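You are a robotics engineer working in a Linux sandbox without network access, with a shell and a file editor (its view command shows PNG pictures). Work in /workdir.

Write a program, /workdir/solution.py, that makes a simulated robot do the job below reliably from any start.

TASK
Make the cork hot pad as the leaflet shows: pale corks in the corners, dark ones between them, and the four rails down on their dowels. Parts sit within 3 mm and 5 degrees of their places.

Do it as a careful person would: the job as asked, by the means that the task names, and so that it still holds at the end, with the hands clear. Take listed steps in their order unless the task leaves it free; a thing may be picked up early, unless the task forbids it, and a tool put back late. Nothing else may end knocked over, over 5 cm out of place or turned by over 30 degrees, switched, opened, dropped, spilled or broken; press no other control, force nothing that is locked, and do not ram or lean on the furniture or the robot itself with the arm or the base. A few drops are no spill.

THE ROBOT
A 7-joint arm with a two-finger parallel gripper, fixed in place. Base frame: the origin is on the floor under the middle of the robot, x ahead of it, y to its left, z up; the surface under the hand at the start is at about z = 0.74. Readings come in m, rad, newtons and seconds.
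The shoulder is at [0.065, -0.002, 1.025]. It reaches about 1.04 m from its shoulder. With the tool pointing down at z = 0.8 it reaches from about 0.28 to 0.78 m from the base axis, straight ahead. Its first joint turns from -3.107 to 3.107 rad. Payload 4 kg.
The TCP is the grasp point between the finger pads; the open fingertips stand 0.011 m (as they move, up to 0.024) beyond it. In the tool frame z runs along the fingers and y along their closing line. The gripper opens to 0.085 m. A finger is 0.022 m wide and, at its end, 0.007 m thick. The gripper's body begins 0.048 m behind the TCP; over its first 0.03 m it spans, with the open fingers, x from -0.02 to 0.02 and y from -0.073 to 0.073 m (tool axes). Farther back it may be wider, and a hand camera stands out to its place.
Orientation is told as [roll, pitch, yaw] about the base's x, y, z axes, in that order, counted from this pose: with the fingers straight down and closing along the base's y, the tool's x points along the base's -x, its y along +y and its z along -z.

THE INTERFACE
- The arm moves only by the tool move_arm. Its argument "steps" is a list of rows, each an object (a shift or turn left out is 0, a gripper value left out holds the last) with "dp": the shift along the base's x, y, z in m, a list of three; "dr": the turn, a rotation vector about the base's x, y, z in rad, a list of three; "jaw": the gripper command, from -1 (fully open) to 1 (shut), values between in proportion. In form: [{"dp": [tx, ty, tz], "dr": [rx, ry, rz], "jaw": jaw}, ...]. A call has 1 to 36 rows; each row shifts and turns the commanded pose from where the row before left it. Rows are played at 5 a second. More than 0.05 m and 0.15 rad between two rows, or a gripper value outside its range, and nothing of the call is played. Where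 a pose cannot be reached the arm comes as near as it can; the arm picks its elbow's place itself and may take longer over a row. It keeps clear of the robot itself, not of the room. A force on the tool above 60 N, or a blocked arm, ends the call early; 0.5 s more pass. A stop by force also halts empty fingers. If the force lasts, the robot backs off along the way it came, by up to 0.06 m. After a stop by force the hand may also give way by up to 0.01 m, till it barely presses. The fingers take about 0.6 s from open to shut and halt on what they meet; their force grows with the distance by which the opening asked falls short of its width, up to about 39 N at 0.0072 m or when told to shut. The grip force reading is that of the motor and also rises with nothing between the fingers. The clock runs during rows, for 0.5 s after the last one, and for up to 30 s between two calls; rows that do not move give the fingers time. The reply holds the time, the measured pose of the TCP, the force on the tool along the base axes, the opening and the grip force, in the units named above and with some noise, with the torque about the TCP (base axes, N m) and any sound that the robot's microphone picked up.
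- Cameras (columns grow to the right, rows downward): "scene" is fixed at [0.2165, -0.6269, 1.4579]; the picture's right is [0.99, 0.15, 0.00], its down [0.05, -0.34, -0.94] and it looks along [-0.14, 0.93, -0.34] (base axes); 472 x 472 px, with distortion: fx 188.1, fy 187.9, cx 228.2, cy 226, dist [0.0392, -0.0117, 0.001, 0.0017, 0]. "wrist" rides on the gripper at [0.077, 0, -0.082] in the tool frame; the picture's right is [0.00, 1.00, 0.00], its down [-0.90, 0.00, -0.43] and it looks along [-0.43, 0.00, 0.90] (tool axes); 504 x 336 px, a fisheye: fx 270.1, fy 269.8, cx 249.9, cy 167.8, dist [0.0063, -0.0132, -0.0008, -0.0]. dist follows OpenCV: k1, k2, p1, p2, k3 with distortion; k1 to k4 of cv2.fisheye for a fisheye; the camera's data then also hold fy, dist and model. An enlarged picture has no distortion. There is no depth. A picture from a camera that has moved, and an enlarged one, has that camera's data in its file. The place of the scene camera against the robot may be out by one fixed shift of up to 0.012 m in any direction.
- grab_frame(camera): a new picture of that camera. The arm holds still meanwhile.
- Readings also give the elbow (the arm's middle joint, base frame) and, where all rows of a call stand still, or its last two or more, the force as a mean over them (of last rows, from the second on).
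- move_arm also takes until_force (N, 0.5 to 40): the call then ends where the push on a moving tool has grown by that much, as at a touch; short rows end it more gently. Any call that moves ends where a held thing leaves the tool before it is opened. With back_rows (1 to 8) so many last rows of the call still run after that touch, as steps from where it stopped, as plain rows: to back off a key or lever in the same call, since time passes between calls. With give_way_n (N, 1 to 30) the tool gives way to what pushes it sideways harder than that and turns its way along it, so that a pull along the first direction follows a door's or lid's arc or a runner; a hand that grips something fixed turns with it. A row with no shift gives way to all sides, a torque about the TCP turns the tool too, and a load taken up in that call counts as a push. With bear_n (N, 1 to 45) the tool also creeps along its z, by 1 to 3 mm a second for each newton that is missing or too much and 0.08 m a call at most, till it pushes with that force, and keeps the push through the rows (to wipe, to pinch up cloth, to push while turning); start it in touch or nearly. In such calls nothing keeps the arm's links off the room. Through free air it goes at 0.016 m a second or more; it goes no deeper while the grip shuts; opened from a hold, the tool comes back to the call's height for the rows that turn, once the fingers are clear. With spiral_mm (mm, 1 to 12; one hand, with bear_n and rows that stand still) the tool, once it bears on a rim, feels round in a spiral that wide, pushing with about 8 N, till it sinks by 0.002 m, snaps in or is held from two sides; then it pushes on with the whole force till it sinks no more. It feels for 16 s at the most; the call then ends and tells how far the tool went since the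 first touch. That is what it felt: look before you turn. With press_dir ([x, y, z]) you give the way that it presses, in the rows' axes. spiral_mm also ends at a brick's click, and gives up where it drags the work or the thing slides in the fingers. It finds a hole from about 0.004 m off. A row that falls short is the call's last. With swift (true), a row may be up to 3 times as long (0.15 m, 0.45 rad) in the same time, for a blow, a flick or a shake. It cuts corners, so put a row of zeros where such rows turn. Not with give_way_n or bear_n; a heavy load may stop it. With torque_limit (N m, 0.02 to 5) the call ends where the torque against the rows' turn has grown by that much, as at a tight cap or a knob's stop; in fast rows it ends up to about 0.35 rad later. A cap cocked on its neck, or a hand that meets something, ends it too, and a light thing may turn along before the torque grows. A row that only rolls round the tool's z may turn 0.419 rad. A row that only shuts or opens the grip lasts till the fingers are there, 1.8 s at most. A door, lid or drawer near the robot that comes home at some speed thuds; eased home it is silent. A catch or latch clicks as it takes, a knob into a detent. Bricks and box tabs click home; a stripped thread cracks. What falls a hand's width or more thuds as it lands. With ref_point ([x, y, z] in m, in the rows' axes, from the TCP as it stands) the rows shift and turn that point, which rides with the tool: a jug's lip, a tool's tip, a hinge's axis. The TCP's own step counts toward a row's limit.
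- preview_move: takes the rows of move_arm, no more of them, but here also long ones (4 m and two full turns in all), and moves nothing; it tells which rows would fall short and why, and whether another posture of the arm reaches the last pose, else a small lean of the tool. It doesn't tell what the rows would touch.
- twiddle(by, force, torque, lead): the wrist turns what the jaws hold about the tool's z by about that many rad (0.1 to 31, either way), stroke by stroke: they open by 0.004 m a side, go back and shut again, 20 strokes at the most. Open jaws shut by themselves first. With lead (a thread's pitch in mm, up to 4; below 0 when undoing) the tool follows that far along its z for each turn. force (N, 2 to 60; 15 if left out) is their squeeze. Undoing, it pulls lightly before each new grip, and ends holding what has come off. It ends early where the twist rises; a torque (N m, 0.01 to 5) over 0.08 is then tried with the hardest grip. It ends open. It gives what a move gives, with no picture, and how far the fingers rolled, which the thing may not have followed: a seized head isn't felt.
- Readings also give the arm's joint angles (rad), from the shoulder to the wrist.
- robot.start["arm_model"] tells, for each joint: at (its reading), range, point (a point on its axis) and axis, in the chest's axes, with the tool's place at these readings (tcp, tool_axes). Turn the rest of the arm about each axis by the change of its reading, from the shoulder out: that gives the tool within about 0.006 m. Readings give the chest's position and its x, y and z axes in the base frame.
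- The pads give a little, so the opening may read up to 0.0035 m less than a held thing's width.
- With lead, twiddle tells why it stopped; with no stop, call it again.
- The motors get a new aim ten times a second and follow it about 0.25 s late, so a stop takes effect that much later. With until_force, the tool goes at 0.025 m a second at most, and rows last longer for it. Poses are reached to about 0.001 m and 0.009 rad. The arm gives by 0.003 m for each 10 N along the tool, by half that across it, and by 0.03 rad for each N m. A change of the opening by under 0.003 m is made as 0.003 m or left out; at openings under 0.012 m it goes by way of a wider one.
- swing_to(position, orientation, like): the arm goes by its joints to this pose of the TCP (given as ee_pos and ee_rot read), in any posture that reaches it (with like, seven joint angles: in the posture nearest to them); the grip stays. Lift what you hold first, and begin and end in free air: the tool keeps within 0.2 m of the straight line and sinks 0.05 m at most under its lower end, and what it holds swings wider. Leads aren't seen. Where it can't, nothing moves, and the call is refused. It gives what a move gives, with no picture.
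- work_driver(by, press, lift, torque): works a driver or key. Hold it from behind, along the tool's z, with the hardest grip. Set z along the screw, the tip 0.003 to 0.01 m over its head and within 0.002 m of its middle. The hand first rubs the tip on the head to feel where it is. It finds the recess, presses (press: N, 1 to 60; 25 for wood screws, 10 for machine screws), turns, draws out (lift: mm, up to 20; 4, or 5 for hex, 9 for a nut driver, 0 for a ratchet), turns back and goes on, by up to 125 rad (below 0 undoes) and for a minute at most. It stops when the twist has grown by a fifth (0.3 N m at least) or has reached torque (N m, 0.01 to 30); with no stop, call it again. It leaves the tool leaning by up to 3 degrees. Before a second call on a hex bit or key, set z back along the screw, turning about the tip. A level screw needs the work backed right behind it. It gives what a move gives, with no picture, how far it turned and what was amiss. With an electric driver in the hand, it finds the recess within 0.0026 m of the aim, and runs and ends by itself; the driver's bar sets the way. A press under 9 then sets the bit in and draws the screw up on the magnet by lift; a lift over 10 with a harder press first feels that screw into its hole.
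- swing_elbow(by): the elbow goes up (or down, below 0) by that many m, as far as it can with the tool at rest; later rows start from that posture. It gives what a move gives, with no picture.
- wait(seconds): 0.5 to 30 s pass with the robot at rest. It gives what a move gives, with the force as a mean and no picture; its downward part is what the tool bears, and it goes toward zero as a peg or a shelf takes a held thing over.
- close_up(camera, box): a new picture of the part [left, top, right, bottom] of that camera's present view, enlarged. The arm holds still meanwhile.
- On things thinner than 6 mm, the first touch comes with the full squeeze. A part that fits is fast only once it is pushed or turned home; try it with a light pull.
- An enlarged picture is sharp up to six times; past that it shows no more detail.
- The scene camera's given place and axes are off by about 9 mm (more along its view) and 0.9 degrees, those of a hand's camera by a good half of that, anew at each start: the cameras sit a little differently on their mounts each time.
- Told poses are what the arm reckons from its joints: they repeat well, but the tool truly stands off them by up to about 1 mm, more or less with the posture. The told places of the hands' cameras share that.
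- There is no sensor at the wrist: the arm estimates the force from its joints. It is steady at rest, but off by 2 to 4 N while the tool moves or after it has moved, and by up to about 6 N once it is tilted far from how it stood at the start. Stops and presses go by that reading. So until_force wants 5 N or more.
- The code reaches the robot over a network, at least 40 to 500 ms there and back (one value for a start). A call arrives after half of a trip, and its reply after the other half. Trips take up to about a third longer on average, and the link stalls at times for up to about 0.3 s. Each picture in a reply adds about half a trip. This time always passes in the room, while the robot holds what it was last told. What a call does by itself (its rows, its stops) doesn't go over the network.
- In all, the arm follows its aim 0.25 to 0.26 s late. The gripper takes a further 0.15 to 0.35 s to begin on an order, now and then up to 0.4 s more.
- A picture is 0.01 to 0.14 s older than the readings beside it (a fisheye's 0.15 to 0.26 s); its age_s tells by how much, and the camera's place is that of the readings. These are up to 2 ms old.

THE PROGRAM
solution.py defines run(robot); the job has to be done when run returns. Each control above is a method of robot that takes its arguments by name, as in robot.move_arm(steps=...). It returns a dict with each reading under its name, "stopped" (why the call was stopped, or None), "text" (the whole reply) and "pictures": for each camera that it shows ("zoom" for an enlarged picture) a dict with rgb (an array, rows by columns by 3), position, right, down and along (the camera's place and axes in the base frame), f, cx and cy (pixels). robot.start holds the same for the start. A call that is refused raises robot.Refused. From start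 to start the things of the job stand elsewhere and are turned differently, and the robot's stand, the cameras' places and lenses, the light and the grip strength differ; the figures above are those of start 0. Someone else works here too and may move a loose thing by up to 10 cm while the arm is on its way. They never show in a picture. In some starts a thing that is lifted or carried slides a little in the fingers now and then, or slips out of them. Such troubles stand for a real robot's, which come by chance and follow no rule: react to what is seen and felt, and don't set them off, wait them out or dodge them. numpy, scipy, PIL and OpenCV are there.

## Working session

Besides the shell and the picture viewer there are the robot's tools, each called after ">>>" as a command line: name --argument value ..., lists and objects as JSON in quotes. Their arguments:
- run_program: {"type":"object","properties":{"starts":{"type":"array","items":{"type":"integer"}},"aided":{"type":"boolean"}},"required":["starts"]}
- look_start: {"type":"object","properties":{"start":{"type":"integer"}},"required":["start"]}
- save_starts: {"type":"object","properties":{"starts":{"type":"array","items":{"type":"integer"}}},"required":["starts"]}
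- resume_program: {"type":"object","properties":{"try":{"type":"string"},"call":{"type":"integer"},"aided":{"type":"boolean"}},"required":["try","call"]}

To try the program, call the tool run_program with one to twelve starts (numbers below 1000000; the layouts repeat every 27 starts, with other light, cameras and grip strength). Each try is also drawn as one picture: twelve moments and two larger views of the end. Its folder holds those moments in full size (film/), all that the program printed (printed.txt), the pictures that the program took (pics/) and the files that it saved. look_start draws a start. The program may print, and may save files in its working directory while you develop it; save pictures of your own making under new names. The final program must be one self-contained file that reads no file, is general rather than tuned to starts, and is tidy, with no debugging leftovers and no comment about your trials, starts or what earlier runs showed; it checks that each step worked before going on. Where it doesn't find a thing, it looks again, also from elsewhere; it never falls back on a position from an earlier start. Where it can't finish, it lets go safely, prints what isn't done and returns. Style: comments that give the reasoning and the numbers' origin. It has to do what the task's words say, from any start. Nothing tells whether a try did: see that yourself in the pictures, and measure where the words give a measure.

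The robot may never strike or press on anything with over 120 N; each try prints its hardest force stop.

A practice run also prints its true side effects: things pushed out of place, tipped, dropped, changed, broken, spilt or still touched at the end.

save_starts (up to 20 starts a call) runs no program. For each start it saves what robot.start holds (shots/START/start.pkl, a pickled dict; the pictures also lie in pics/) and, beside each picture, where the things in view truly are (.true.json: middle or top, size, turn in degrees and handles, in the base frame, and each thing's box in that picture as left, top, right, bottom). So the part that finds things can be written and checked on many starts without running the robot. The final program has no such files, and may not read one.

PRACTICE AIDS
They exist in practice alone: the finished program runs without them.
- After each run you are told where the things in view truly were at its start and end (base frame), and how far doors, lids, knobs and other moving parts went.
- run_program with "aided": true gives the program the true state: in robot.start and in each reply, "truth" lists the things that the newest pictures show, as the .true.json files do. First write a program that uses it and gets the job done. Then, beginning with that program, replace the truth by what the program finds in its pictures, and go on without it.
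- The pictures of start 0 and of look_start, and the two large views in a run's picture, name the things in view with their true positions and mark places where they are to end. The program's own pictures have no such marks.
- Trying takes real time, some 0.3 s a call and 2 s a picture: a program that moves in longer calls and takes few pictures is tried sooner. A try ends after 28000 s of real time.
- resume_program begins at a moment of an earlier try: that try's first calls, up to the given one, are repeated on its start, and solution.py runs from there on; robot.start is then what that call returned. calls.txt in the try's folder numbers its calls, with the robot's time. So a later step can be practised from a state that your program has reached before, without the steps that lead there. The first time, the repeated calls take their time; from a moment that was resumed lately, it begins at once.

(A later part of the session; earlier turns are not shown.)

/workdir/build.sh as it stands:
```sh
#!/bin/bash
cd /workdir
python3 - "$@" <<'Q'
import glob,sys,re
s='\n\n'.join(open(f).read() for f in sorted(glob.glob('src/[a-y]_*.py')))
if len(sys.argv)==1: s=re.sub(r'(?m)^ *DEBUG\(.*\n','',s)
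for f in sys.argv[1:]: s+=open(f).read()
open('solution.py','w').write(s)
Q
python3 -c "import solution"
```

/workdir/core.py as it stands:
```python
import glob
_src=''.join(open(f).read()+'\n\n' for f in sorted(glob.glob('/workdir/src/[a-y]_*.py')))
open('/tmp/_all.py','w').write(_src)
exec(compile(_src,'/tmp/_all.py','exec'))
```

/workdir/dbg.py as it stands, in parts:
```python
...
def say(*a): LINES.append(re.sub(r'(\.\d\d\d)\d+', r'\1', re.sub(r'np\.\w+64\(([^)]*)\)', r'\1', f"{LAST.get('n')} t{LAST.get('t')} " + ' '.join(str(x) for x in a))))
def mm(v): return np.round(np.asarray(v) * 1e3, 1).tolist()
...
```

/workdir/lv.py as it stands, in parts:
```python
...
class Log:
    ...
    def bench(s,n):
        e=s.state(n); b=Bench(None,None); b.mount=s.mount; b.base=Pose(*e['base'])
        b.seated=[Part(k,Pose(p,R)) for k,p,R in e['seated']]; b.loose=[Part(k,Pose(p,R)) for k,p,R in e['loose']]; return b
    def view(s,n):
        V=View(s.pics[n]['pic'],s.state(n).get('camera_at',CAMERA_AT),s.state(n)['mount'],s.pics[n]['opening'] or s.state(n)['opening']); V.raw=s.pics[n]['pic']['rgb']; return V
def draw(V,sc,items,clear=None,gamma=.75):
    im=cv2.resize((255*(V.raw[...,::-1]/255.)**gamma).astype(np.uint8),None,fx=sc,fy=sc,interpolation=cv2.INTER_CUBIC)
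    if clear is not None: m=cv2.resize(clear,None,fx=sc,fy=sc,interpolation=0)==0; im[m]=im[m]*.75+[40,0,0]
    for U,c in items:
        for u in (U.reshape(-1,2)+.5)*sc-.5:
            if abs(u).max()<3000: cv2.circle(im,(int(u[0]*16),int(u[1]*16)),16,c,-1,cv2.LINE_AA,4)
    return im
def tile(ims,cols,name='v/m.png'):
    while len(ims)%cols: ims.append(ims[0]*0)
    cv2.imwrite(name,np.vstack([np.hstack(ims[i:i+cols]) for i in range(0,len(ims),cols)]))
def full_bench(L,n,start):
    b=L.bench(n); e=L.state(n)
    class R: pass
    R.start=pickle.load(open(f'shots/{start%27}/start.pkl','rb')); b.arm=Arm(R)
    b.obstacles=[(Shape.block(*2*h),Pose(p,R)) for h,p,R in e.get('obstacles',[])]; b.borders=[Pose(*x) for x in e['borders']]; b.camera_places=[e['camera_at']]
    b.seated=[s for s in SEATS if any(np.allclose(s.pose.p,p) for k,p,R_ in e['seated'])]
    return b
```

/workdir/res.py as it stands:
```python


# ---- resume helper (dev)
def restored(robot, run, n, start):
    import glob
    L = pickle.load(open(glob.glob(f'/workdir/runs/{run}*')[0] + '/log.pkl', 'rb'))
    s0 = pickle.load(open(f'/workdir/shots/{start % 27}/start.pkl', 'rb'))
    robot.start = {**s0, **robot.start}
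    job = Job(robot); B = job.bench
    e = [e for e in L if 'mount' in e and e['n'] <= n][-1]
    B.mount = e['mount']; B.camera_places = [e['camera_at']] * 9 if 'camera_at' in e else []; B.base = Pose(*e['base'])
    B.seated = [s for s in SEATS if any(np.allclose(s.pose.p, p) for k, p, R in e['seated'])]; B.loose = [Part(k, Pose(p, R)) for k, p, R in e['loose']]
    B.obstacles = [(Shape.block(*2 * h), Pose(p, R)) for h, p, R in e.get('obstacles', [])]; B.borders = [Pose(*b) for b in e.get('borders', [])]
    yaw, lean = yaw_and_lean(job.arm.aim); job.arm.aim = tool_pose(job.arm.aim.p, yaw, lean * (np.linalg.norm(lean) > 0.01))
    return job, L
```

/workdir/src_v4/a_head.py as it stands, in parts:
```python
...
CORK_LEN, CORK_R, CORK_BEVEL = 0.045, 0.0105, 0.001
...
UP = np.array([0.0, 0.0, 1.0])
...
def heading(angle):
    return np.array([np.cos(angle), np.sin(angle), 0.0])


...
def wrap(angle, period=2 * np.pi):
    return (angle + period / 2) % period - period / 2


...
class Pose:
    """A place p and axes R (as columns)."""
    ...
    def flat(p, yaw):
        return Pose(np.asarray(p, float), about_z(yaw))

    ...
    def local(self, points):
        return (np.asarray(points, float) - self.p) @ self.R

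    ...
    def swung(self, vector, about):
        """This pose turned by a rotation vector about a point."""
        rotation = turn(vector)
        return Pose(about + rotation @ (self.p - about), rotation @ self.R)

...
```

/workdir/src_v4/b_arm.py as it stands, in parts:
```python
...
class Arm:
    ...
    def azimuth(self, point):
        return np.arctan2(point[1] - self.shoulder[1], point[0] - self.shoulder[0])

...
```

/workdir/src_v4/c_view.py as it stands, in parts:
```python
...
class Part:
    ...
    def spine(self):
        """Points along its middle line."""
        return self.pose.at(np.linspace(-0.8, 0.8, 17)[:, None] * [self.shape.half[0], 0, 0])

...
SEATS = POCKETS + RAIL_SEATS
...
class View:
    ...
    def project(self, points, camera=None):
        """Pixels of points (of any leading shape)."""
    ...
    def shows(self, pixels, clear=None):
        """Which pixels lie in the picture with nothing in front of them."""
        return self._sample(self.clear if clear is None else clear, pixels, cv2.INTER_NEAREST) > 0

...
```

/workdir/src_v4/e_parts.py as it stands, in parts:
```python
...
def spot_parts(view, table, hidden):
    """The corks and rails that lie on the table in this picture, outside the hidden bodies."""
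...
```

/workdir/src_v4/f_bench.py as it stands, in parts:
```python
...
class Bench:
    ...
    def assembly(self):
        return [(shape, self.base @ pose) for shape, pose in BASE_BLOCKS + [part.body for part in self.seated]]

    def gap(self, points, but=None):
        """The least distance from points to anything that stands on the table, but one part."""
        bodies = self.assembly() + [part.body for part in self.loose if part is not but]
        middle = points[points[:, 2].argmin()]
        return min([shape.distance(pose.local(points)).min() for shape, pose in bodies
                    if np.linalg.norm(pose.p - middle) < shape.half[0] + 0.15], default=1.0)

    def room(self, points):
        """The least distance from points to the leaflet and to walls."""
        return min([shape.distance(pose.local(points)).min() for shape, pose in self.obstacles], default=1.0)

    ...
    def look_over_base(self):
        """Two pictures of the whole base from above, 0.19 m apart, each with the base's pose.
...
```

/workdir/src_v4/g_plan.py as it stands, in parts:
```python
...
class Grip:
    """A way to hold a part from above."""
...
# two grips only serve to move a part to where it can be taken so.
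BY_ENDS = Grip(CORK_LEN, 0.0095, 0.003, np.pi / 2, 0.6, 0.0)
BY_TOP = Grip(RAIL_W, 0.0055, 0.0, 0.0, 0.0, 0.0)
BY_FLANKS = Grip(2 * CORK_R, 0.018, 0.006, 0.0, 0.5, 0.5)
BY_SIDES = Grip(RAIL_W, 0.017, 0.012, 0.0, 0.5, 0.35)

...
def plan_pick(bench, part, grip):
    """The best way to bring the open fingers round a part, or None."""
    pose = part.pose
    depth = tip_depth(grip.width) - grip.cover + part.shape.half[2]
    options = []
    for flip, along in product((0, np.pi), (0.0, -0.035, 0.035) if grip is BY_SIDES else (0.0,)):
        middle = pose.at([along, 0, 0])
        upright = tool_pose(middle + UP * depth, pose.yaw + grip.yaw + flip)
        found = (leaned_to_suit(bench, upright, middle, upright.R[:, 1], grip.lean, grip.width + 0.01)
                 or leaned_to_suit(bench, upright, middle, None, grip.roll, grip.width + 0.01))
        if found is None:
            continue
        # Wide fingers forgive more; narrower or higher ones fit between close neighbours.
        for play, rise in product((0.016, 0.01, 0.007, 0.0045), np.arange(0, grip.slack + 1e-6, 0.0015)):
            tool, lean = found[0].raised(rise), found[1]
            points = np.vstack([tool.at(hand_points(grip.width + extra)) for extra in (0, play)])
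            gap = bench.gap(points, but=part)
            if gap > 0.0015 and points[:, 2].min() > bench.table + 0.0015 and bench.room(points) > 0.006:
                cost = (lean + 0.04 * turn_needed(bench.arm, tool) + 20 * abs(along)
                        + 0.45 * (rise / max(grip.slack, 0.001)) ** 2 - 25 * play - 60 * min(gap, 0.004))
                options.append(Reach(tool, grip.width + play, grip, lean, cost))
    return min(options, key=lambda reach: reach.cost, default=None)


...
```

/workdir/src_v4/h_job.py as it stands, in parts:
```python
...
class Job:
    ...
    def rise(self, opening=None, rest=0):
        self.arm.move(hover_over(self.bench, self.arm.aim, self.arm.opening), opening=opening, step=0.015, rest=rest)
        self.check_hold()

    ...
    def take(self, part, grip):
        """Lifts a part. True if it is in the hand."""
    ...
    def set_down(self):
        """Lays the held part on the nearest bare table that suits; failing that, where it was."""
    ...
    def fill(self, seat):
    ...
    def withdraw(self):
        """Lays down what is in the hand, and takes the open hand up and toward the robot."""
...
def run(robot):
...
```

>>> run_program --starts '[108,109,110,113,115,117,118,119,120]'

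```text
start 108: the program ran to its end; ended at 942 s after 579 calls; force stops 0; side effects: none; picture: runs/025_start108/film.png
truly, at the start (base frame, m): hot pad base middle [0.488, 0.484, 0.754], turned -46.0 degrees; frame rail middle [0.386, 0.347, 0.748], turned -42.0 degrees; frame rail middle [0.348, 0.308, 0.748], turned 146.0 degrees; frame rail middle [0.174, 0.683, 0.748], turned 68.0 degrees; frame rail middle [0.638, 0.128, 0.748], turned -137.0 degrees; pale wine cork middle [0.648, 0.285, 0.751], turned -95.0 degrees; pale wine cork middle [0.3, 0.545, 0.751], turned -101.0 degrees; pale wine cork middle [0.369, 0.728, 0.751], turned 72.0 degrees; pale wine cork middle [0.442, 0.213, 0.751], turned -20.0 degrees; pale wine cork middle [0.27, 0.601, 0.751], turned -29.0 degrees; pale wine cork middle [0.219, 0.444, 0.751], turned -65.0 degrees; pale wine cork middle [0.382, 0.655, 0.751], turned -44.0 degrees; pale wine cork middle [0.53, 0.297, 0.751], turned -52.0 degrees; dark wine cork middle [0.674, 0.356, 0.751], turned -45.0 degrees; dark wine cork middle [0.363, 0.572, 0.751], turned 138.0 degrees; dark wine cork middle [0.228, 0.566, 0.751], turned -10.0 degrees
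truly, at the end (base frame, m): hot pad base middle [0.472, 0.468, 0.754], turned -46.0 degrees; frame rail middle [0.416, 0.4, 0.758], turned -46.0 degrees; frame rail middle [0.53, 0.536, 0.758], turned 134.0 degrees; frame rail middle [0.541, 0.411, 0.758], turned 44.0 degrees; frame rail middle [0.404, 0.526, 0.758], turned -136.0 degrees; pale wine cork middle [0.536, 0.457, 0.761], turned -46.0 degrees; pale wine cork middle [0.464, 0.532, 0.761], turned -46.0 degrees; pale wine cork middle [0.463, 0.386, 0.761], turned 134.0 degrees; pale wine cork middle [0.481, 0.404, 0.761], turned -45.0 degrees; pale wine cork middle [0.409, 0.478, 0.761], turned -46.0 degrees; pale wine cork middle [0.39, 0.46, 0.761], turned -46.0 degrees; pale wine cork middle [0.484, 0.55, 0.761], turned -46.0 degrees; pale wine cork middle [0.555, 0.476, 0.761], turned -46.0 degrees; dark wine cork middle [0.518, 0.494, 0.761], turned 43.0 degrees; dark wine cork middle [0.446, 0.496, 0.761], turned -136.0 degrees; dark wine cork middle [0.5, 0.441, 0.761], turned 44.0 degrees
The hot pad is assembled.

start 109: the program ran to its end; ended at 353 s after 216 calls; force stops 0; side effects: none; picture: runs/025_start109/film.png
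truly, at the start (base frame, m): hot pad base middle [0.448, 0.522, 0.754], turned -48.0 degrees; frame rail middle [0.328, 0.41, 0.748], turned -48.0 degrees; frame rail middle [0.356, 0.313, 0.748], turned -46.0 degrees; frame rail middle [0.188, 0.738, 0.748], turned 18.0 degrees; frame rail middle [0.723, 0.297, 0.748], turned 39.0 degrees; pale wine cork middle [0.623, 0.459, 0.751], turned 133.0 degrees; pale wine cork middle [0.276, 0.581, 0.751], turned -67.0 degrees; pale wine cork middle [0.403, 0.754, 0.751], turned -47.0 degrees; pale wine cork middle [0.474, 0.22, 0.751], turned -86.0 degrees; pale wine cork middle [0.211, 0.618, 0.751], turned -58.0 degrees; pale wine cork middle [0.193, 0.496, 0.751], turned -46.0 degrees; pale wine cork middle [0.364, 0.702, 0.751], turned -53.0 degrees; pale wine cork middle [0.506, 0.339, 0.751], turned -58.0 degrees; dark wine cork middle [0.681, 0.405, 0.751], turned -21.0 degrees; dark wine cork middle [0.245, 0.529, 0.751], turned -35.0 degrees; dark wine cork middle [0.118, 0.572, 0.751], turned -85.0 degrees
truly, at the end (base frame, m): hot pad base middle [0.448, 0.522, 0.754], turned -48.0 degrees; frame rail middle [0.328, 0.41, 0.748], turned -48.0 degrees; frame rail middle [0.356, 0.313, 0.748], turned -46.0 degrees; frame rail middle [0.188, 0.738, 0.748], turned 18.0 degrees; frame rail middle [0.723, 0.297, 0.748], turned 39.0 degrees; pale wine cork middle [0.462, 0.603, 0.761], turned -48.0 degrees; pale wine cork middle [0.416, 0.805, 0.751], turned -47.0 degrees; pale wine cork middle [0.511, 0.509, 0.761], turned -48.0 degrees; pale wine cork middle [0.442, 0.586, 0.761], turned -48.0 degrees; pale wine cork middle [0.385, 0.533, 0.761], turned -48.0 degrees; pale wine cork middle [0.454, 0.457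, 0.761], turned -48.0 degrees; pale wine cork middle [0.365, 0.517, 0.761], turned -48.0 degrees; dark wine cork middle [0.681, 0.405, 0.751], turned -21.0 degrees; dark wine cork middle [0.245, 0.529, 0.751], turned -35.0 degrees; dark wine cork middle [0.118, 0.572, 0.751], turned -85.0 degrees; dark wine cork middle [0.575, 0.238, 0.751], turned 116.0 degrees
Not finished: no pale cork could be found and taken. Still missing: 8 x dark cork, 1 x pale cork, 4 x rail

start 110: the program ran to its end; ended at 1068 s after 593 calls; force stops 0; side effects: none; picture: runs/025_start110/film.png
truly, at the start (base frame, m): hot pad base middle [0.517, 0.451, 0.754], turned -42.0 degrees; frame rail middle [0.418, 0.328, 0.748], turned -38.0 degrees; frame rail middle [0.341, 0.31, 0.748], turned -49.0 degrees; frame rail middle [0.277, 0.728, 0.748], turned 45.0 degrees; frame rail middle [0.72, 0.173, 0.748], turned 36.0 degrees; pale wine cork middle [0.662, 0.23, 0.751], turned -41.0 degrees; pale wine cork middle [0.348, 0.5, 0.751], turned -29.0 degrees; pale wine cork middle [0.411, 0.645, 0.751], turned -146.0 degrees; pale wine cork middle [0.557, 0.115, 0.751], turned -31.0 degrees; pale wine cork middle [0.215, 0.472, 0.751], turned -51.0 degrees; pale wine cork middle [0.3, 0.468, 0.751], turned -16.0 degrees; pale wine cork middle [0.472, 0.62, 0.751], turned 1.0 degrees; pale wine cork middle [0.576, 0.272, 0.751], turned -56.0 degrees; dark wine cork middle [0.75, 0.309, 0.751], turned -34.0 degrees; dark wine cork middle [0.393, 0.537, 0.751], turned -35.0 degrees; dark wine cork middle [0.234, 0.396, 0.751], turned -44.0 degrees
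truly, at the end (base frame, m): hot pad base middle [0.504, 0.436, 0.754], turned -42.0 degrees; frame rail middle [0.451, 0.365, 0.758], turned -42.0 degrees; frame rail middle [0.557, 0.508, 0.758], turned -42.0 degrees; frame rail middle [0.576, 0.384, 0.758], turned 48.0 degrees; frame rail middle [0.432, 0.489, 0.758], turned 48.0 degrees; pale wine cork middle [0.584, 0.45, 0.761], turned -42.0 degrees; pale wine cork middle [0.51, 0.517, 0.761], turned -42.0 degrees; pale wine cork middle [0.517, 0.373, 0.761], turned 138.0 degrees; pale wine cork middle [0.568, 0.431, 0.761], turned -42.0 degrees; pale wine cork middle [0.422, 0.424, 0.761], turned -42.0 degrees; pale wine cork middle [0.5, 0.353, 0.761], turned -42.0 degrees; pale wine cork middle [0.492, 0.499, 0.761], turned -42.0 degrees; pale wine cork middle [0.439, 0.443, 0.761], turned -42.0 degrees; dark wine cork middle [0.534, 0.411, 0.761], turned 48.0 degrees; dark wine cork middle [0.476, 0.464, 0.761], turned 48.0 degrees; dark wine cork middle [0.461, 0.407, 0.761], turned -132.0 degrees
The hot pad is assembled.

start 113: the program ran to its end; ended at 869 s after 562 calls; force stops 0; side effects: none; picture: runs/025_start113/film.png
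truly, at the start (base frame, m): hot pad base middle [0.496, 0.382, 0.754], turned -44.0 degrees; frame rail middle [0.392, 0.293, 0.748], turned -37.0 degrees; frame rail middle [0.335, 0.239, 0.748], turned -50.0 degrees; frame rail middle [0.187, 0.526, 0.748], turned 35.0 degrees; frame rail middle [0.767, 0.105, 0.748], turned 29.0 degrees; pale wine cork middle [0.68, 0.166, 0.751], turned -65.0 degrees; pale wine cork middle [0.335, 0.433, 0.751], turned -70.0 degrees; pale wine cork middle [0.373, 0.623, 0.751], turned -40.0 degrees; pale wine cork middle [0.433, 0.128, 0.751], turned -39.0 degrees; pale wine cork middle [0.262, 0.498, 0.751], turned -14.0 degrees; pale wine cork middle [0.296, 0.39, 0.751], turned -11.0 degrees; pale wine cork middle [0.421, 0.534, 0.751], turned -24.0 degrees; pale wine cork middle [0.575, 0.203, 0.751], turned -60.0 degrees; dark wine cork middle [0.767, 0.292, 0.751], turned -46.0 degrees; dark wine cork middle [0.369, 0.498, 0.751], turned -26.0 degrees; dark wine cork middle [0.178, 0.436, 0.751], turned -129.0 degrees
truly, at the end (base frame, m): hot pad base middle [0.496, 0.383, 0.754], turned -45.0 degrees; frame rail middle [0.44, 0.314, 0.758], turned -45.0 degrees; frame rail middle [0.551, 0.452, 0.758], turned -45.0 degrees; frame rail middle [0.426, 0.439, 0.758], turned 45.0 degrees; frame rail middle [0.565, 0.328, 0.758], turned 45.0 degrees; pale wine cork middle [0.56, 0.374, 0.761], turned -44.0 degrees; pale wine cork middle [0.486, 0.447, 0.761], turned -45.0 degrees; pale wine cork middle [0.486, 0.301, 0.761], turned -45.0 degrees; pale wine cork middle [0.504, 0.319, 0.761], turned -44.0 degrees; pale wine cork middle [0.413, 0.374, 0.761], turned -44.0 degrees; pale wine cork middle [0.431, 0.392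, 0.761], turned -45.0 degrees; pale wine cork middle [0.504, 0.466, 0.761], turned -44.0 degrees; pale wine cork middle [0.578, 0.392, 0.761], turned -45.0 degrees; dark wine cork middle [0.542, 0.337, 0.761], turned -135.0 degrees; dark wine cork middle [0.468, 0.411, 0.761], turned 45.0 degrees; dark wine cork middle [0.523, 0.356, 0.761], turned -134.0 degrees
The hot pad is assembled.

start 115: the program ran to its end; ended at 965 s after 593 calls; force stops 0; side effects: none; picture: runs/025_start115/film.png
truly, at the start (base frame, m): hot pad base middle [0.528, 0.463, 0.754], turned -43.0 degrees; frame rail middle [0.427, 0.366, 0.748], turned -38.0 degrees; frame rail middle [0.363, 0.28, 0.748], turned -63.0 degrees; frame rail middle [0.173, 0.576, 0.748], turned 23.0 degrees; frame rail middle [0.677, 0.126, 0.748], turned 24.0 degrees; pale wine cork middle [0.696, 0.432, 0.751], turned -45.0 degrees; pale wine cork middle [0.366, 0.513, 0.751], turned -43.0 degrees; pale wine cork middle [0.417, 0.702, 0.751], turned -30.0 degrees; pale wine cork middle [0.489, 0.164, 0.751], turned -11.0 degrees; pale wine cork middle [0.299, 0.549, 0.751], turned -156.0 degrees; pale wine cork middle [0.269, 0.414, 0.751], turned -41.0 degrees; pale wine cork middle [0.442, 0.632, 0.751], turned -54.0 degrees; pale wine cork middle [0.587, 0.278, 0.751], turned -63.0 degrees; dark wine cork middle [0.74, 0.307, 0.751], turned -32.0 degrees; dark wine cork middle [0.397, 0.565, 0.751], turned -68.0 degrees; dark wine cork middle [0.2, 0.418, 0.751], turned -52.0 degrees
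truly, at the end (base frame, m): hot pad base middle [0.504, 0.436, 0.754], turned -42.0 degrees; frame rail middle [0.576, 0.384, 0.758], turned 48.0 degrees; frame rail middle [0.452, 0.365, 0.758], turned -42.0 degrees; frame rail middle [0.557, 0.508, 0.758], turned -42.0 degrees; frame rail middle [0.433, 0.489, 0.758], turned 48.0 degrees; pale wine cork middle [0.568, 0.431, 0.761], turned -41.0 degrees; pale wine cork middle [0.511, 0.518, 0.761], turned -42.0 degrees; pale wine cork middle [0.501, 0.353, 0.761], turned -42.0 degrees; pale wine cork middle [0.518, 0.372, 0.761], turned -42.0 degrees; pale wine cork middle [0.422, 0.425, 0.761], turned 138.0 degrees; pale wine cork middle [0.44, 0.444, 0.761], turned -42.0 degrees; pale wine cork middle [0.494, 0.499, 0.761], turned -42.0 degrees; pale wine cork middle [0.585, 0.451, 0.761], turned -41.0 degrees; dark wine cork middle [0.553, 0.395, 0.761], turned 48.0 degrees; dark wine cork middle [0.476, 0.464, 0.761], turned -132.0 degrees; dark wine cork middle [0.534, 0.411, 0.761], turned -132.0 degrees
The hot pad is assembled.

start 117: the program ran to its end; ended at 915 s after 571 calls; force stops 0; side effects: none; picture: runs/025_start117/film.png
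truly, at the start (base frame, m): hot pad base middle [0.459, 0.362, 0.754], turned -42.0 degrees; frame rail middle [0.347, 0.261, 0.748], turned -39.0 degrees; frame rail middle [0.301, 0.201, 0.748], turned -62.0 degrees; frame rail middle [0.195, 0.644, 0.748], turned 31.0 degrees; frame rail middle [0.657, 0.12, 0.748], turned 45.0 degrees; pale wine cork middle [0.599, 0.193, 0.751], turned -80.0 degrees; pale wine cork middle [0.28, 0.435, 0.751], turned -38.0 degrees; pale wine cork middle [0.314, 0.628, 0.751], turned -20.0 degrees; pale wine cork middle [0.4, 0.076, 0.751], turned -51.0 degrees; pale wine cork middle [0.224, 0.478, 0.751], turned 108.0 degrees; pale wine cork middle [0.218, 0.3, 0.751], turned -55.0 degrees; pale wine cork middle [0.376, 0.517, 0.751], turned -176.0 degrees; pale wine cork middle [0.51, 0.171, 0.751], turned -22.0 degrees; dark wine cork middle [0.686, 0.248, 0.751], turned -17.0 degrees; dark wine cork middle [0.313, 0.472, 0.751], turned -66.0 degrees; dark wine cork middle [0.121, 0.421, 0.751], turned -65.0 degrees
truly, at the end (base frame, m): hot pad base middle [0.459, 0.362, 0.754], turned -41.0 degrees; frame rail middle [0.407, 0.29, 0.758], turned -41.0 degrees; frame rail middle [0.387, 0.414, 0.758], turned -132.0 degrees; frame rail middle [0.531, 0.31, 0.758], turned 49.0 degrees; frame rail middle [0.511, 0.435, 0.758], turned -41.0 degrees; pale wine cork middle [0.541, 0.375, 0.761], turned -41.0 degrees; pale wine cork middle [0.446, 0.426, 0.761], turned -42.0 degrees; pale wine cork middle [0.472, 0.298, 0.761], turned -41.0 degrees; pale wine cork middle [0.523, 0.357, 0.761], turned -42.0 degrees; pale wine cork middle [0.455, 0.279, 0.761], turned 139.0 degrees; pale wine cork middle [0.377, 0.348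, 0.761], turned -41.0 degrees; pale wine cork middle [0.463, 0.446, 0.761], turned 139.0 degrees; pale wine cork middle [0.395, 0.367, 0.761], turned -42.0 degrees; dark wine cork middle [0.503, 0.392, 0.761], turned 48.0 degrees; dark wine cork middle [0.431, 0.388, 0.761], turned -132.0 degrees; dark wine cork middle [0.489, 0.337, 0.761], turned -132.0 degrees
The hot pad is assembled.

start 118: the program ran to its end; ended at 878 s after 566 calls; force stops 0; side effects: none; picture: runs/025_start118/film.png
truly, at the start (base frame, m): hot pad base middle [0.494, 0.326, 0.754], turned -42.0 degrees; frame rail middle [0.377, 0.223, 0.748], turned -55.0 degrees; frame rail middle [0.351, 0.143, 0.748], turned -37.0 degrees; frame rail middle [0.218, 0.606, 0.748], turned 32.0 degrees; frame rail middle [0.713, 0.091, 0.748], turned 31.0 degrees; pale wine cork middle [0.696, 0.268, 0.751], turned -92.0 degrees; pale wine cork middle [0.298, 0.397, 0.751], turned -41.0 degrees; pale wine cork middle [0.387, 0.599, 0.751], turned -57.0 degrees; pale wine cork middle [0.508, 0.012, 0.751], turned -31.0 degrees; pale wine cork middle [0.201, 0.336, 0.751], turned -13.0 degrees; pale wine cork middle [0.228, 0.257, 0.751], turned -37.0 degrees; pale wine cork middle [0.432, 0.478, 0.751], turned -52.0 degrees; pale wine cork middle [0.564, 0.163, 0.751], turned -64.0 degrees; dark wine cork middle [0.747, 0.226, 0.751], turned -28.0 degrees; dark wine cork middle [0.347, 0.445, 0.751], turned -36.0 degrees; dark wine cork middle [0.169, 0.405, 0.751], turned -81.0 degrees
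truly, at the end (base frame, m): hot pad base middle [0.495, 0.326, 0.754], turned -42.0 degrees; frame rail middle [0.443, 0.254, 0.758], turned -42.0 degrees; frame rail middle [0.423, 0.378, 0.758], turned 48.0 degrees; frame rail middle [0.567, 0.274, 0.758], turned 48.0 degrees; frame rail middle [0.548, 0.398, 0.758], turned -42.0 degrees; pale wine cork middle [0.578, 0.339, 0.761], turned -42.0 degrees; pale wine cork middle [0.483, 0.39, 0.761], turned -42.0 degrees; pale wine cork middle [0.491, 0.243, 0.761], turned -42.0 degrees; pale wine cork middle [0.508, 0.262, 0.761], turned -42.0 degrees; pale wine cork middle [0.413, 0.312, 0.761], turned -42.0 degrees; pale wine cork middle [0.559, 0.319, 0.761], turned -42.0 degrees; pale wine cork middle [0.5, 0.409, 0.761], turned -42.0 degrees; pale wine cork middle [0.431, 0.331, 0.761], turned -42.0 degrees; dark wine cork middle [0.543, 0.283, 0.761], turned 48.0 degrees; dark wine cork middle [0.466, 0.351, 0.761], turned 48.0 degrees; dark wine cork middle [0.523, 0.3, 0.761], turned -133.0 degrees
The hot pad is assembled.

start 119: the program ran to its end; ended at 923 s after 577 calls; force stops 0; side effects: none; picture: runs/025_start119/film.png
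truly, at the start (base frame, m): hot pad base middle [0.377, 0.47, 0.754], turned -43.0 degrees; frame rail middle [0.323, 0.343, 0.748], turned -46.0 degrees; frame rail middle [0.175, 0.419, 0.748], turned -47.0 degrees; frame rail middle [0.068, 0.625, 0.748], turned 66.0 degrees; frame rail middle [0.672, 0.265, 0.748], turned 59.0 degrees; pale wine cork middle [0.579, 0.295, 0.751], turned -61.0 degrees; pale wine cork middle [0.219, 0.55, 0.751], turned -176.0 degrees; pale wine cork middle [0.353, 0.669, 0.751], turned -41.0 degrees; pale wine cork middle [0.519, 0.182, 0.751], turned -75.0 degrees; pale wine cork middle [0.23, 0.703, 0.751], turned -51.0 degrees; pale wine cork middle [0.176, 0.503, 0.751], turned -33.0 degrees; pale wine cork middle [0.316, 0.646, 0.751], turned -46.0 degrees; pale wine cork middle [0.286, 0.306, 0.751], turned -46.0 degrees; dark wine cork middle [0.661, 0.406, 0.751], turned 88.0 degrees; dark wine cork middle [0.284, 0.591, 0.751], turned -39.0 degrees; dark wine cork middle [0.09, 0.526, 0.751], turned -40.0 degrees
truly, at the end (base frame, m): hot pad base middle [0.38, 0.469, 0.754], turned -43.0 degrees; frame rail middle [0.328, 0.397, 0.758], turned -43.0 degrees; frame rail middle [0.452, 0.416, 0.758], turned -133.0 degrees; frame rail middle [0.31, 0.522, 0.758], turned 47.0 degrees; frame rail middle [0.433, 0.54, 0.758], turned 137.0 degrees; pale wine cork middle [0.463, 0.48, 0.761], turned -42.0 degrees; pale wine cork middle [0.369, 0.532, 0.761], turned 137.0 degrees; pale wine cork middle [0.445, 0.462, 0.761], turned -42.0 degrees; pale wine cork middle [0.393, 0.404, 0.761], turned -43.0 degrees; pale wine cork middle [0.375, 0.385, 0.761], turned -43.0 degrees; pale wine cork middle [0.316, 0.475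, 0.761], turned -42.0 degrees; pale wine cork middle [0.387, 0.551, 0.761], turned -43.0 degrees; pale wine cork middle [0.298, 0.456, 0.761], turned -42.0 degrees; dark wine cork middle [0.428, 0.426, 0.761], turned 48.0 degrees; dark wine cork middle [0.352, 0.496, 0.761], turned 47.0 degrees; dark wine cork middle [0.41, 0.443, 0.761], turned 47.0 degrees
The hot pad is assembled.

start 120: the program ran to its end; ended at 1009 s after 564 calls; force stops 0; side effects: none; picture: runs/025_start120/film.png
truly, at the start (base frame, m): hot pad base middle [0.402, 0.397, 0.754], turned -39.0 degrees; frame rail middle [0.295, 0.301, 0.748], turned -37.0 degrees; frame rail middle [0.31, 0.217, 0.748], turned -46.0 degrees; frame rail middle [0.183, 0.649, 0.748], turned 27.0 degrees; frame rail middle [0.666, 0.193, 0.748], turned 49.0 degrees; pale wine cork middle [0.583, 0.199, 0.751], turned 134.0 degrees; pale wine cork middle [0.227, 0.471, 0.751], turned -83.0 degrees; pale wine cork middle [0.339, 0.611, 0.751], turned -26.0 degrees; pale wine cork middle [0.436, 0.096, 0.751], turned -143.0 degrees; pale wine cork middle [0.168, 0.519, 0.751], turned -15.0 degrees; pale wine cork middle [0.143, 0.408, 0.751], turned -19.0 degrees; pale wine cork middle [0.297, 0.573, 0.751], turned -48.0 degrees; pale wine cork middle [0.48, 0.22, 0.751], turned -59.0 degrees; dark wine cork middle [0.616, 0.252, 0.751], turned 147.0 degrees; dark wine cork middle [0.263, 0.505, 0.751], turned -44.0 degrees; dark wine cork middle [0.072, 0.431, 0.751], turned -36.0 degrees
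truly, at the end (base frame, m): hot pad base middle [0.402, 0.397, 0.754], turned -39.0 degrees; frame rail middle [0.354, 0.322, 0.758], turned -39.0 degrees; frame rail middle [0.329, 0.446, 0.758], turned -129.0 degrees; frame rail middle [0.451, 0.471, 0.758], turned -39.0 degrees; frame rail middle [0.476, 0.348, 0.758], turned 51.0 degrees; pale wine cork middle [0.484, 0.414, 0.761], turned 141.0 degrees; pale wine cork middle [0.386, 0.459, 0.761], turned -39.0 degrees; pale wine cork middle [0.401, 0.313, 0.761], turned -39.0 degrees; pale wine cork middle [0.418, 0.334, 0.761], turned 140.0 degrees; pale wine cork middle [0.321, 0.379, 0.761], turned -39.0 degrees; pale wine cork middle [0.337, 0.399, 0.761], turned -39.0 degrees; pale wine cork middle [0.404, 0.478, 0.761], turned -40.0 degrees; pale wine cork middle [0.467, 0.393, 0.761], turned -39.0 degrees; dark wine cork middle [0.424, 0.445, 0.761], turned -129.0 degrees; dark wine cork middle [0.373, 0.42, 0.761], turned -129.0 degrees; dark wine cork middle [0.432, 0.372, 0.761], turned 51.0 degrees
The hot pad is assembled.
```

```bash
cd /workdir; python3 ij.py 025 | sed -E 's/ \| [0-9]+:chg (-|0\.[0-3])[^|]*//g' | cut -c1-300; awk '$1>150' runs/025_start109/log.txt | grep -v " track " | cut -c1-130 | tail -8; grep surveyed runs/025_start109/log.txt | cut -c1-420
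```

```text
== runs/025_start108 shifted | 406:drawn | shifted
== runs/025_start109 
== runs/025_start110 shifted | 410:drawn | 421:drawn | shifted
== runs/025_start113 shifted
== runs/025_start115 399:drawn | 410:drawn | shifted
== runs/025_start117 shifted
== runs/025_start118 92:FAIL pale [-152,-229,10] 45.0 16.0 61.1 0 | shifted
== runs/025_start119 404:slid3.2 | shifted
== runs/025_start120 
232 STOP move_arm stopped in row 7: the held thing left the tool; the commanded pose is now the mea
233 SLIP | 238:chg 0.99 [-163,32,10] 147 0
157 t253.0 touched 0.2 8.0 F [0.5 1.5 0.7]
164 t262.5 side 14 0
167 t269.2 gripped pale [-189.8, 58.2, 10.5] w 45.0 lean 0.18 play 16.0 open 44.9 F [1.07 2.12 0.74] err [-0.1, 0.5, 0.2]
170 t273.8 hover True [449.1, 521.3, 739.9] -47.89
172 t276.4 down [52.0, -39.0, 20.5] tip 21.9 lean 0.0 err [-0.3, 0.4, -0.1] F [-0.3  0.8  1.3] open 44.9
177 t286.4 stop move_arm stopped in row 9: the force on the tool changed by as much as was asked; the commanded pose now lies on t
177 t286.4 touched 1.0 8.0 F [0.4 1.3 1.4]
184 t296.1 side 6 0
38 t60.0 surveyed [76.9, 0.1, -81.6] [0.7, 0.4, 0.2] [-1.5, 4.0, 9.4, -5.3, -2.3, -6.3] [449.2, 521.5, 739.9] ['d', 'd', 'd', 'd', 'd', 'd', 'd', 'd', 'p', 'p', 'p', 'p', 'p', 'p', 'p', 'p', 'r', 'r', 'r', 'r'] [[-428.1, -0.4], [-0.2, -286.1]]
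```

```bash
cd /workdir; cat > t32.py <<'Q'
from lv import *
L=Log('025_start109'); T=np.array([0.416,0.805,0.751]); ims=[]
b=full_bench(L,184,109); print('cork in base frame',mm(b.base.local(T)),[(p.kind,mm(p.pose.p)) for p in b.loose if p.kind=='pale'],'room',b.room(T[None]))
for n in sorted(L.pics):
    if n<184 and not 25<n<38: continue
    V=L.view(n); d=np.linalg.norm((V.camera.p-T)[:2])/(V.camera.p[2]-T[2]); u=V.project(T[None])
    if d<1.5:
        print(n,round(d,2),u,V.shows(u[None]),[(p.kind,mm(p.pose.p-T)) for p in spot_parts(V,b.table,b.assembly()) if np.linalg.norm(p.pose.p-T)<.07])
        if n>=184 and len(ims)<2: ims.append(draw(V,1.4,[(u,(0,0,255))]))
tile(ims,2)
p=Part('pale',Pose.flat(T,np.radians(-47))); b.loose=[q for q in b.loose if q.kind!='pale']+[p]
for g in (BY_ENDS,BY_FLANKS): r=plan_pick(b,p,g); print(r and (r.lean,r.opening))
Q
python3 t32.py
```

```text
cork in base frame [-232.6, 165.7, 11.1] [('pale', [404.3, 753.7, 750.4])] room 0.02782347591779932
26 1.44 [[ 93.28 256.92]] [[False]] []
28 1.07 [[ 62.2  172.03]] [[ True]] [('pale', [-11.3, -51.0, -0.6])]
30 0.97 [[47.71 79.72]] [[ True]] [('pale', [-12.3, -51.5, -0.6])]
32 0.81 [[123.46 -32.84]] [[False]] []
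34 1.36 [[16.86  6.42]] [[ True]] []
184 0.2 [[205.59 123.44]] [[ True]] [('pale', [1.1, -0.1, -0.6])]
190 1.43 [[ 93.95 256.04]] [[False]] []
192 1.07 [[ 62.55 172.2 ]] [[ True]] [('pale', [1.9, -0.2, -0.6])]
194 0.96 [[49.69 79.38]] [[ True]] [('pale', [1.6, -0.5, -0.6])]
202 1.45 [[ 13.5  170.65]] [[ True]] []
204 1.38 [[-1.15 92.64]] [[False]] []
210 1.19 [[157.19 264.21]] [[ True]] []
212 0.8 [[137.95 170.25]] [[ True]] [('pale', [1.5, -0.4, -0.6])]
214 0.69 [[125.65  66.85]] [[ True]] [('pale', [1.1, -0.6, -0.6])]
None
None
```

View /workdir/v/m.png

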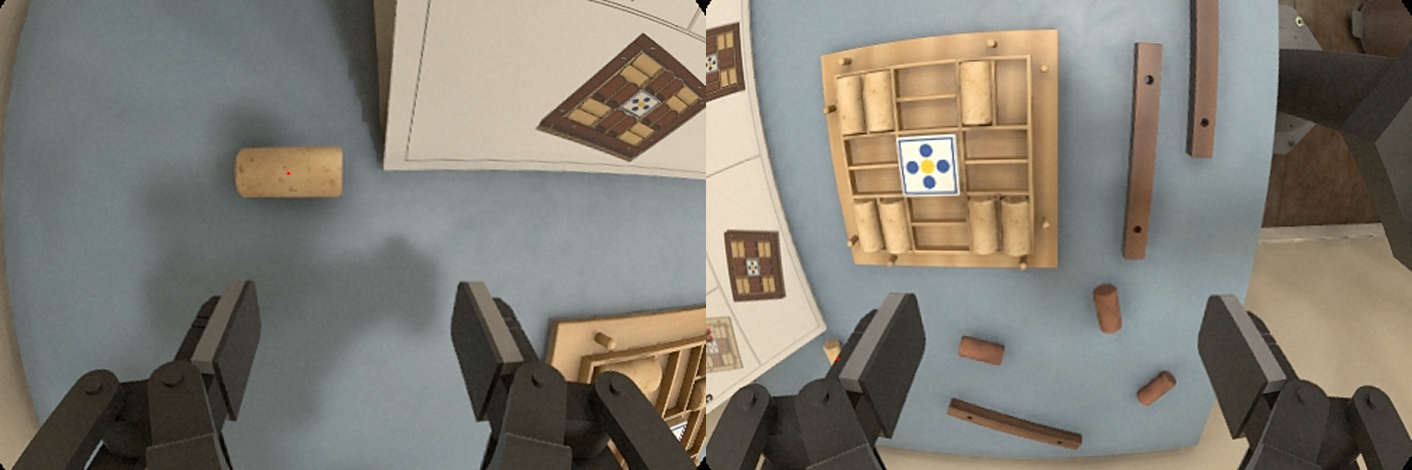

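```bash
cd /workdir; python3 - <<'Q'
p='src/g_plan.py'; s=open(p).read()
s=s.replace('BY_ENDS = Grip(CORK_LEN, 0.0095, 0.003, np.pi / 2, 0.6, 0.0)','BY_ENDS = Grip(CORK_LEN, 0.0095, 0.003, np.pi / 2, 1.0, 0.0)')
s=s.replace('0.018, 0.006, 0.0, 0.5, 0.5)','0.018, 0.006, 0.0, 1.0, 0.5)').replace('0.017, 0.012, 0.0, 0.5, 0.35)','0.017, 0.012, 0.0, 0.9, 0.35)')
s=s.replace('(0.0, -0.035, 0.035) if grip is BY_SIDES','(0.0, -0.035, 0.035, -0.065, 0.065) if grip is BY_SIDES')
open(p,'w').write(s)
Q
cat > t33.py <<'Q'
from lv import *
import core,sys
from multiprocessing import Pool
def one(run):
    cv2.setNumThreads(1); L=Log(run); n=[e for e in L.L if e['tag']=='surveyed'][0]['n']; b=full_bench(L,n,int(run.split('start')[1])); r=np.random.default_rng(1); parts=list(b.loose); tot=0; bad=[]
    for p in parts:
        for k in range(5):
            q=Part(p.kind,Pose.flat(p.pose.p+heading(r.uniform(0,6.28))*r.uniform(.05,.1),p.pose.yaw)); b.loose=[x for x in parts if x is not p]; sp=q.spine()
            if b.gap(sp)<.025 or b.room(sp)<.025 or any(x.local(sp)[:,0].min()<.03 for x in b.borders): continue
            b.loose=[q]; tot+=1
            if not any(plan_pick(b,q,g) for g in ((BY_TOP,BY_SIDES) if q.kind=='rail' else (BY_ENDS,BY_FLANKS))):
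                bad.append((q.kind[0],round(np.linalg.norm((q.pose.p-b.arm.shoulder)[:2]),2),round(np.degrees(wrap(q.pose.yaw-b.arm.azimuth(q.pose.p),np.pi))),round(b.room(sp)*1e3)))
    return run,tot,[tuple(x if isinstance(x,str) else float(x) for x in t) for t in bad]
if __name__=='__main__':
    for r in Pool(2).map(one,[d[5:] for d in sorted(glob.glob('runs/025*')+glob.glob('runs/024_start[12]*'))]): print(*r)
Q
time python3 t33.py
```

```text
024_start16 27 []
024_start25 21 []
025_start108 28 []
025_start109 24 []
025_start110 26 []
025_start113 27 [('d', 0.79, -76.0, 25.0)]
025_start115 36 []
025_start117 30 []
025_start118 29 []
025_start119 27 []
025_start120 24 []
real	0m4.357s
user	0m7.058s
sys	0m0.462s
```

```bash
cd /workdir; awk '$1>=86 && $1<=104' runs/025_start118/log.txt | grep -v " track " | cut -c1-150; awk '$1>=396 && $1<=418' runs/025_start119/log.txt | grep -E "gripped|mark|slid|laid" | cut -c1-150
cat > x9.py <<'Q'
def _run(robot):
    job, L = restored(robot, '025_start109', 184, 109); B = job.bench
    B.tidy_views = B.look_over_base()
    job.fill(next(s for s in SEATS if s not in B.seated))
    plain = leaned_to_suit
    def steep(bench, tool, about, axis, limit, opening):
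        if limit < 0.85: return plain(bench, tool, about, axis, limit, opening)
        axis = axis * np.copysign(1.0, axis @ np.cross(heading(bench.arm.azimuth(about)), UP))
        found = plain(bench, tool.swung(axis * (limit - 0.05), about), about, axis, 0.05, opening)
        return found and (found[0], limit)
    globals()['leaned_to_suit'] = steep
    far = lambda p: -np.linalg.norm(p.pose.p[:2])
    for kind, grip in (('dark', BY_ENDS), ('dark', BY_FLANKS), ('rail', BY_SIDES)):
        for p in sorted([p for p in B.loose if p.kind == kind and not p.failures and plan_pick(B, p, grip)], key=far)[:2]:
            try:
                if job.take(p, grip): job.set_down()
                else: say('not taken')
            except Dropped: job.rise()
    job.withdraw()
Q
./build.sh dbg.py res.py x9.py
```

```text
88 t137.1 side 2 0
91 t143.4 gripped pale [-152.1, -229.2, 10.5] w 45.0 lean 0.0 play 16.0 open 36.3 F [-1.36 -1.04  0.07] err [0.0, 0.2, 0.1]
92 t145.3 take failed pale [-152.1, -229.2, 10.5] w 45.0 lean 0.0 play 16.0 open 61.1 F [-1.35 -1.02  0.05] err [0.1, 0.2, 0.1]
95 t149.6 side 26 0
98 t155.7 gripped pale [160.8, -75.6, 10.5] w 45.0 lean 0.0 play 16.0 open 44.7 F [-0.8  -1.12 -0.03] err [0.5, 0.1, -0.8]
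101 t159.8 hover True [495.0, 325.5, 740.0] -41.96
103 t162.6 down [-52.0, -39.0, 20.5] tip 21.5 lean 0.0 err [-0.0, -0.2, -0.5] F [-0.7 -1.4  0.5] open 44.7
398 t646.5 gripped rail [-117.6, -172.9, 8.0] w 18.0 lean 0.0 play 16.0 open 17.9 F [-0.47  0.18  1.85] err [-0.4, 0.8, 0.3]
399 t646.5 mark -0.2 [-0.2, -0.0, 0.5]
404 t653.2 slid 3.2
407 t660.7 laid [0.4, 1.0, 2.1] (False, array([0.6, 0. , 4.9]))
```

>>> resume_program --try "025_start109" --call 184

```text
start 109: the program ran to its end; ended at 635 s after 220 calls; force stops 0; side effects: none; picture: runs/026_start109/film.png
truly, at the start (base frame, m): hot pad base middle [0.448, 0.522, 0.754], turned -48.0 degrees; frame rail middle [0.328, 0.41, 0.748], turned -48.0 degrees; frame rail middle [0.356, 0.313, 0.748], turned -46.0 degrees; frame rail middle [0.188, 0.738, 0.748], turned 18.0 degrees; frame rail middle [0.723, 0.297, 0.748], turned 39.0 degrees; pale wine cork middle [0.623, 0.459, 0.751], turned 133.0 degrees; pale wine cork middle [0.276, 0.581, 0.751], turned -67.0 degrees; pale wine cork middle [0.403, 0.754, 0.751], turned -47.0 degrees; pale wine cork middle [0.474, 0.22, 0.751], turned -86.0 degrees; pale wine cork middle [0.211, 0.618, 0.751], turned -58.0 degrees; pale wine cork middle [0.193, 0.496, 0.751], turned -46.0 degrees; pale wine cork middle [0.364, 0.702, 0.751], turned -53.0 degrees; pale wine cork middle [0.506, 0.339, 0.751], turned -58.0 degrees; dark wine cork middle [0.681, 0.405, 0.751], turned -21.0 degrees; dark wine cork middle [0.245, 0.529, 0.751], turned -35.0 degrees; dark wine cork middle [0.118, 0.572, 0.751], turned -85.0 degrees
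truly, at the end (base frame, m): hot pad base middle [0.448, 0.522, 0.754], turned -48.0 degrees; frame rail middle [0.328, 0.41, 0.748], turned -48.0 degrees; frame rail middle [0.356, 0.313, 0.748], turned -46.0 degrees; frame rail middle [0.188, 0.738, 0.748], turned 18.0 degrees; frame rail middle [0.723, 0.297, 0.748], turned 39.0 degrees; pale wine cork middle [0.462, 0.603, 0.761], turned -48.0 degrees; pale wine cork middle [0.261, 0.59, 0.751], turned -49.0 degrees; pale wine cork middle [0.511, 0.509, 0.761], turned -48.0 degrees; pale wine cork middle [0.442, 0.586, 0.761], turned -48.0 degrees; pale wine cork middle [0.385, 0.533, 0.761], turned -48.0 degrees; pale wine cork middle [0.455, 0.457, 0.761], turned -48.0 degrees; pale wine cork middle [0.365, 0.517, 0.761], turned -48.0 degrees; dark wine cork middle [0.681, 0.405, 0.751], turned -21.0 degrees; dark wine cork middle [0.245, 0.529, 0.751], turned -35.0 degrees; dark wine cork middle [0.118, 0.572, 0.751], turned -85.0 degrees; dark wine cork middle [0.575, 0.238, 0.751], turned 116.0 degrees
l
    self.advance(seat)
    ~~~~~~~~~~~~^^^^^^
  File "solution.py", line 1611, in advance
    self.fetch(seat)
    ~~~~~~~~~~^^^^^^
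  File "solution.py", line 1435, in fetch
    raise Trouble(f"no {name_of(seat)} could be found and taken")
<run_path>.Trouble: no pale cork could be found and taken
```

```bash
cd /workdir; grep -vE " track | side " runs/026_start109/log.txt | cut -c1-170 | head -14; python3 - <<'Q'
from lv import *
ims=[]
L=Log('025_start118'); ims.append(draw(L.view(88),1.1,[]))
L=Log('025_start119'); ims+=[draw(L.view(n),1.1,[]) for n in (399,404)]
L=Log('026_start109'); ims+=[draw(L.view(n),1.1,[]) for n in [e['n'] for e in L.L if e['tag']=='pic'][2:5]]
tile(ims,3)
Q
```

```text
11 t311.7 gripped pale [-231.1, 166.5, 10.5] w 45.0 lean 0.67 play 16.0 open 45.1 F [ 2.31  4.44 -0.32] err [-0.2, 0.2, -0.2]
14 t316.9 hover True [449.0, 521.4, 739.9] -47.82
16 t319.0 stop move_arm stopped in row 3: the force on the tool changed by as much as was asked; the commanded pose now lies on the row's line, as far along as the tool g
16 t319.0 down [52.0, -39.0, 20.5] tip 42.5 lean 0.0 err [-0.2, 1.0, 20.5] F [0.6 0.8 1.2] open 44.9
19 t326.4 laid [0.4, -0.1, -0.3] (False, array([0.5, 1.6, 0.4]))
21 t329.7 shifted pale [-231.2, 166.3, 10.5] w 45.0 lean 0.67 play 16.0 open 60.7 F [0.4 0.6 1.7] err [-179.0, -149.9, 50.3]
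25 t333.8 change pale 0.14 [-237.6, -94.8, 10.5] -180 0
34 t347.7 gripped pale [-238.9, -86.5, 10.5] w 45.0 lean 0.0 play 16.0 open 45.1 F [0.11 1.18 1.59] err [0.5, 0.4, -0.4]
37 t352.4 hover True [448.8, 521.2, 739.9] -47.86
39 t354.6 stop move_arm stopped in row 3: the force on the tool changed by as much as was asked; the commanded pose now lies on the row's line, as far along as the tool g
39 t354.6 down [52.0, -39.0, 20.5] tip 42.4 lean 0.0 err [0.7, 0.6, 20.4] F [1.1 0.5 1.4] open 45.1
42 t361.7 laid [0.5, 0.5, 0.6] (False, array([0.8, 1.2, 0.9]))
44 t365.0 shifted pale [-238.9, -86.7, 10.5] w 45.0 lean 0.0 play 16.0 open 60.7 F [0.2 1.3 1.1] err [6.1, 5.8, 45.5]
48 t369.0 change pale 0.0
```

View /workdir/v/m.png

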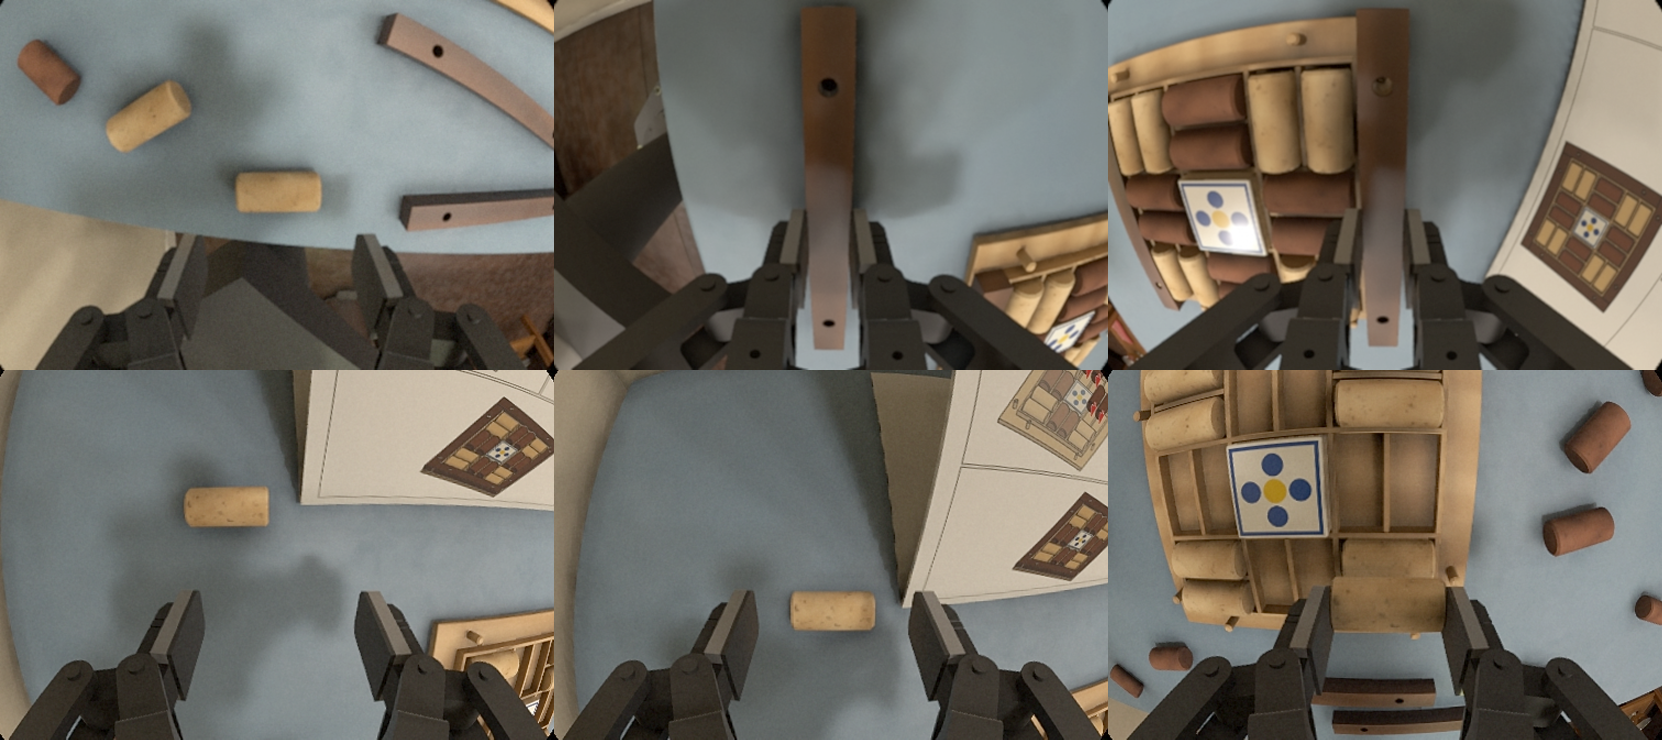

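```bash
cd /workdir; sed -i "s/^    B.tidy_views = B.look_over_base()/    B.seated = SEATS[:7]; B.tidy_views = B.look_over_base()/" x9.py; ./build.sh dbg.py res.py x9.py
```

```text
(no output)
```

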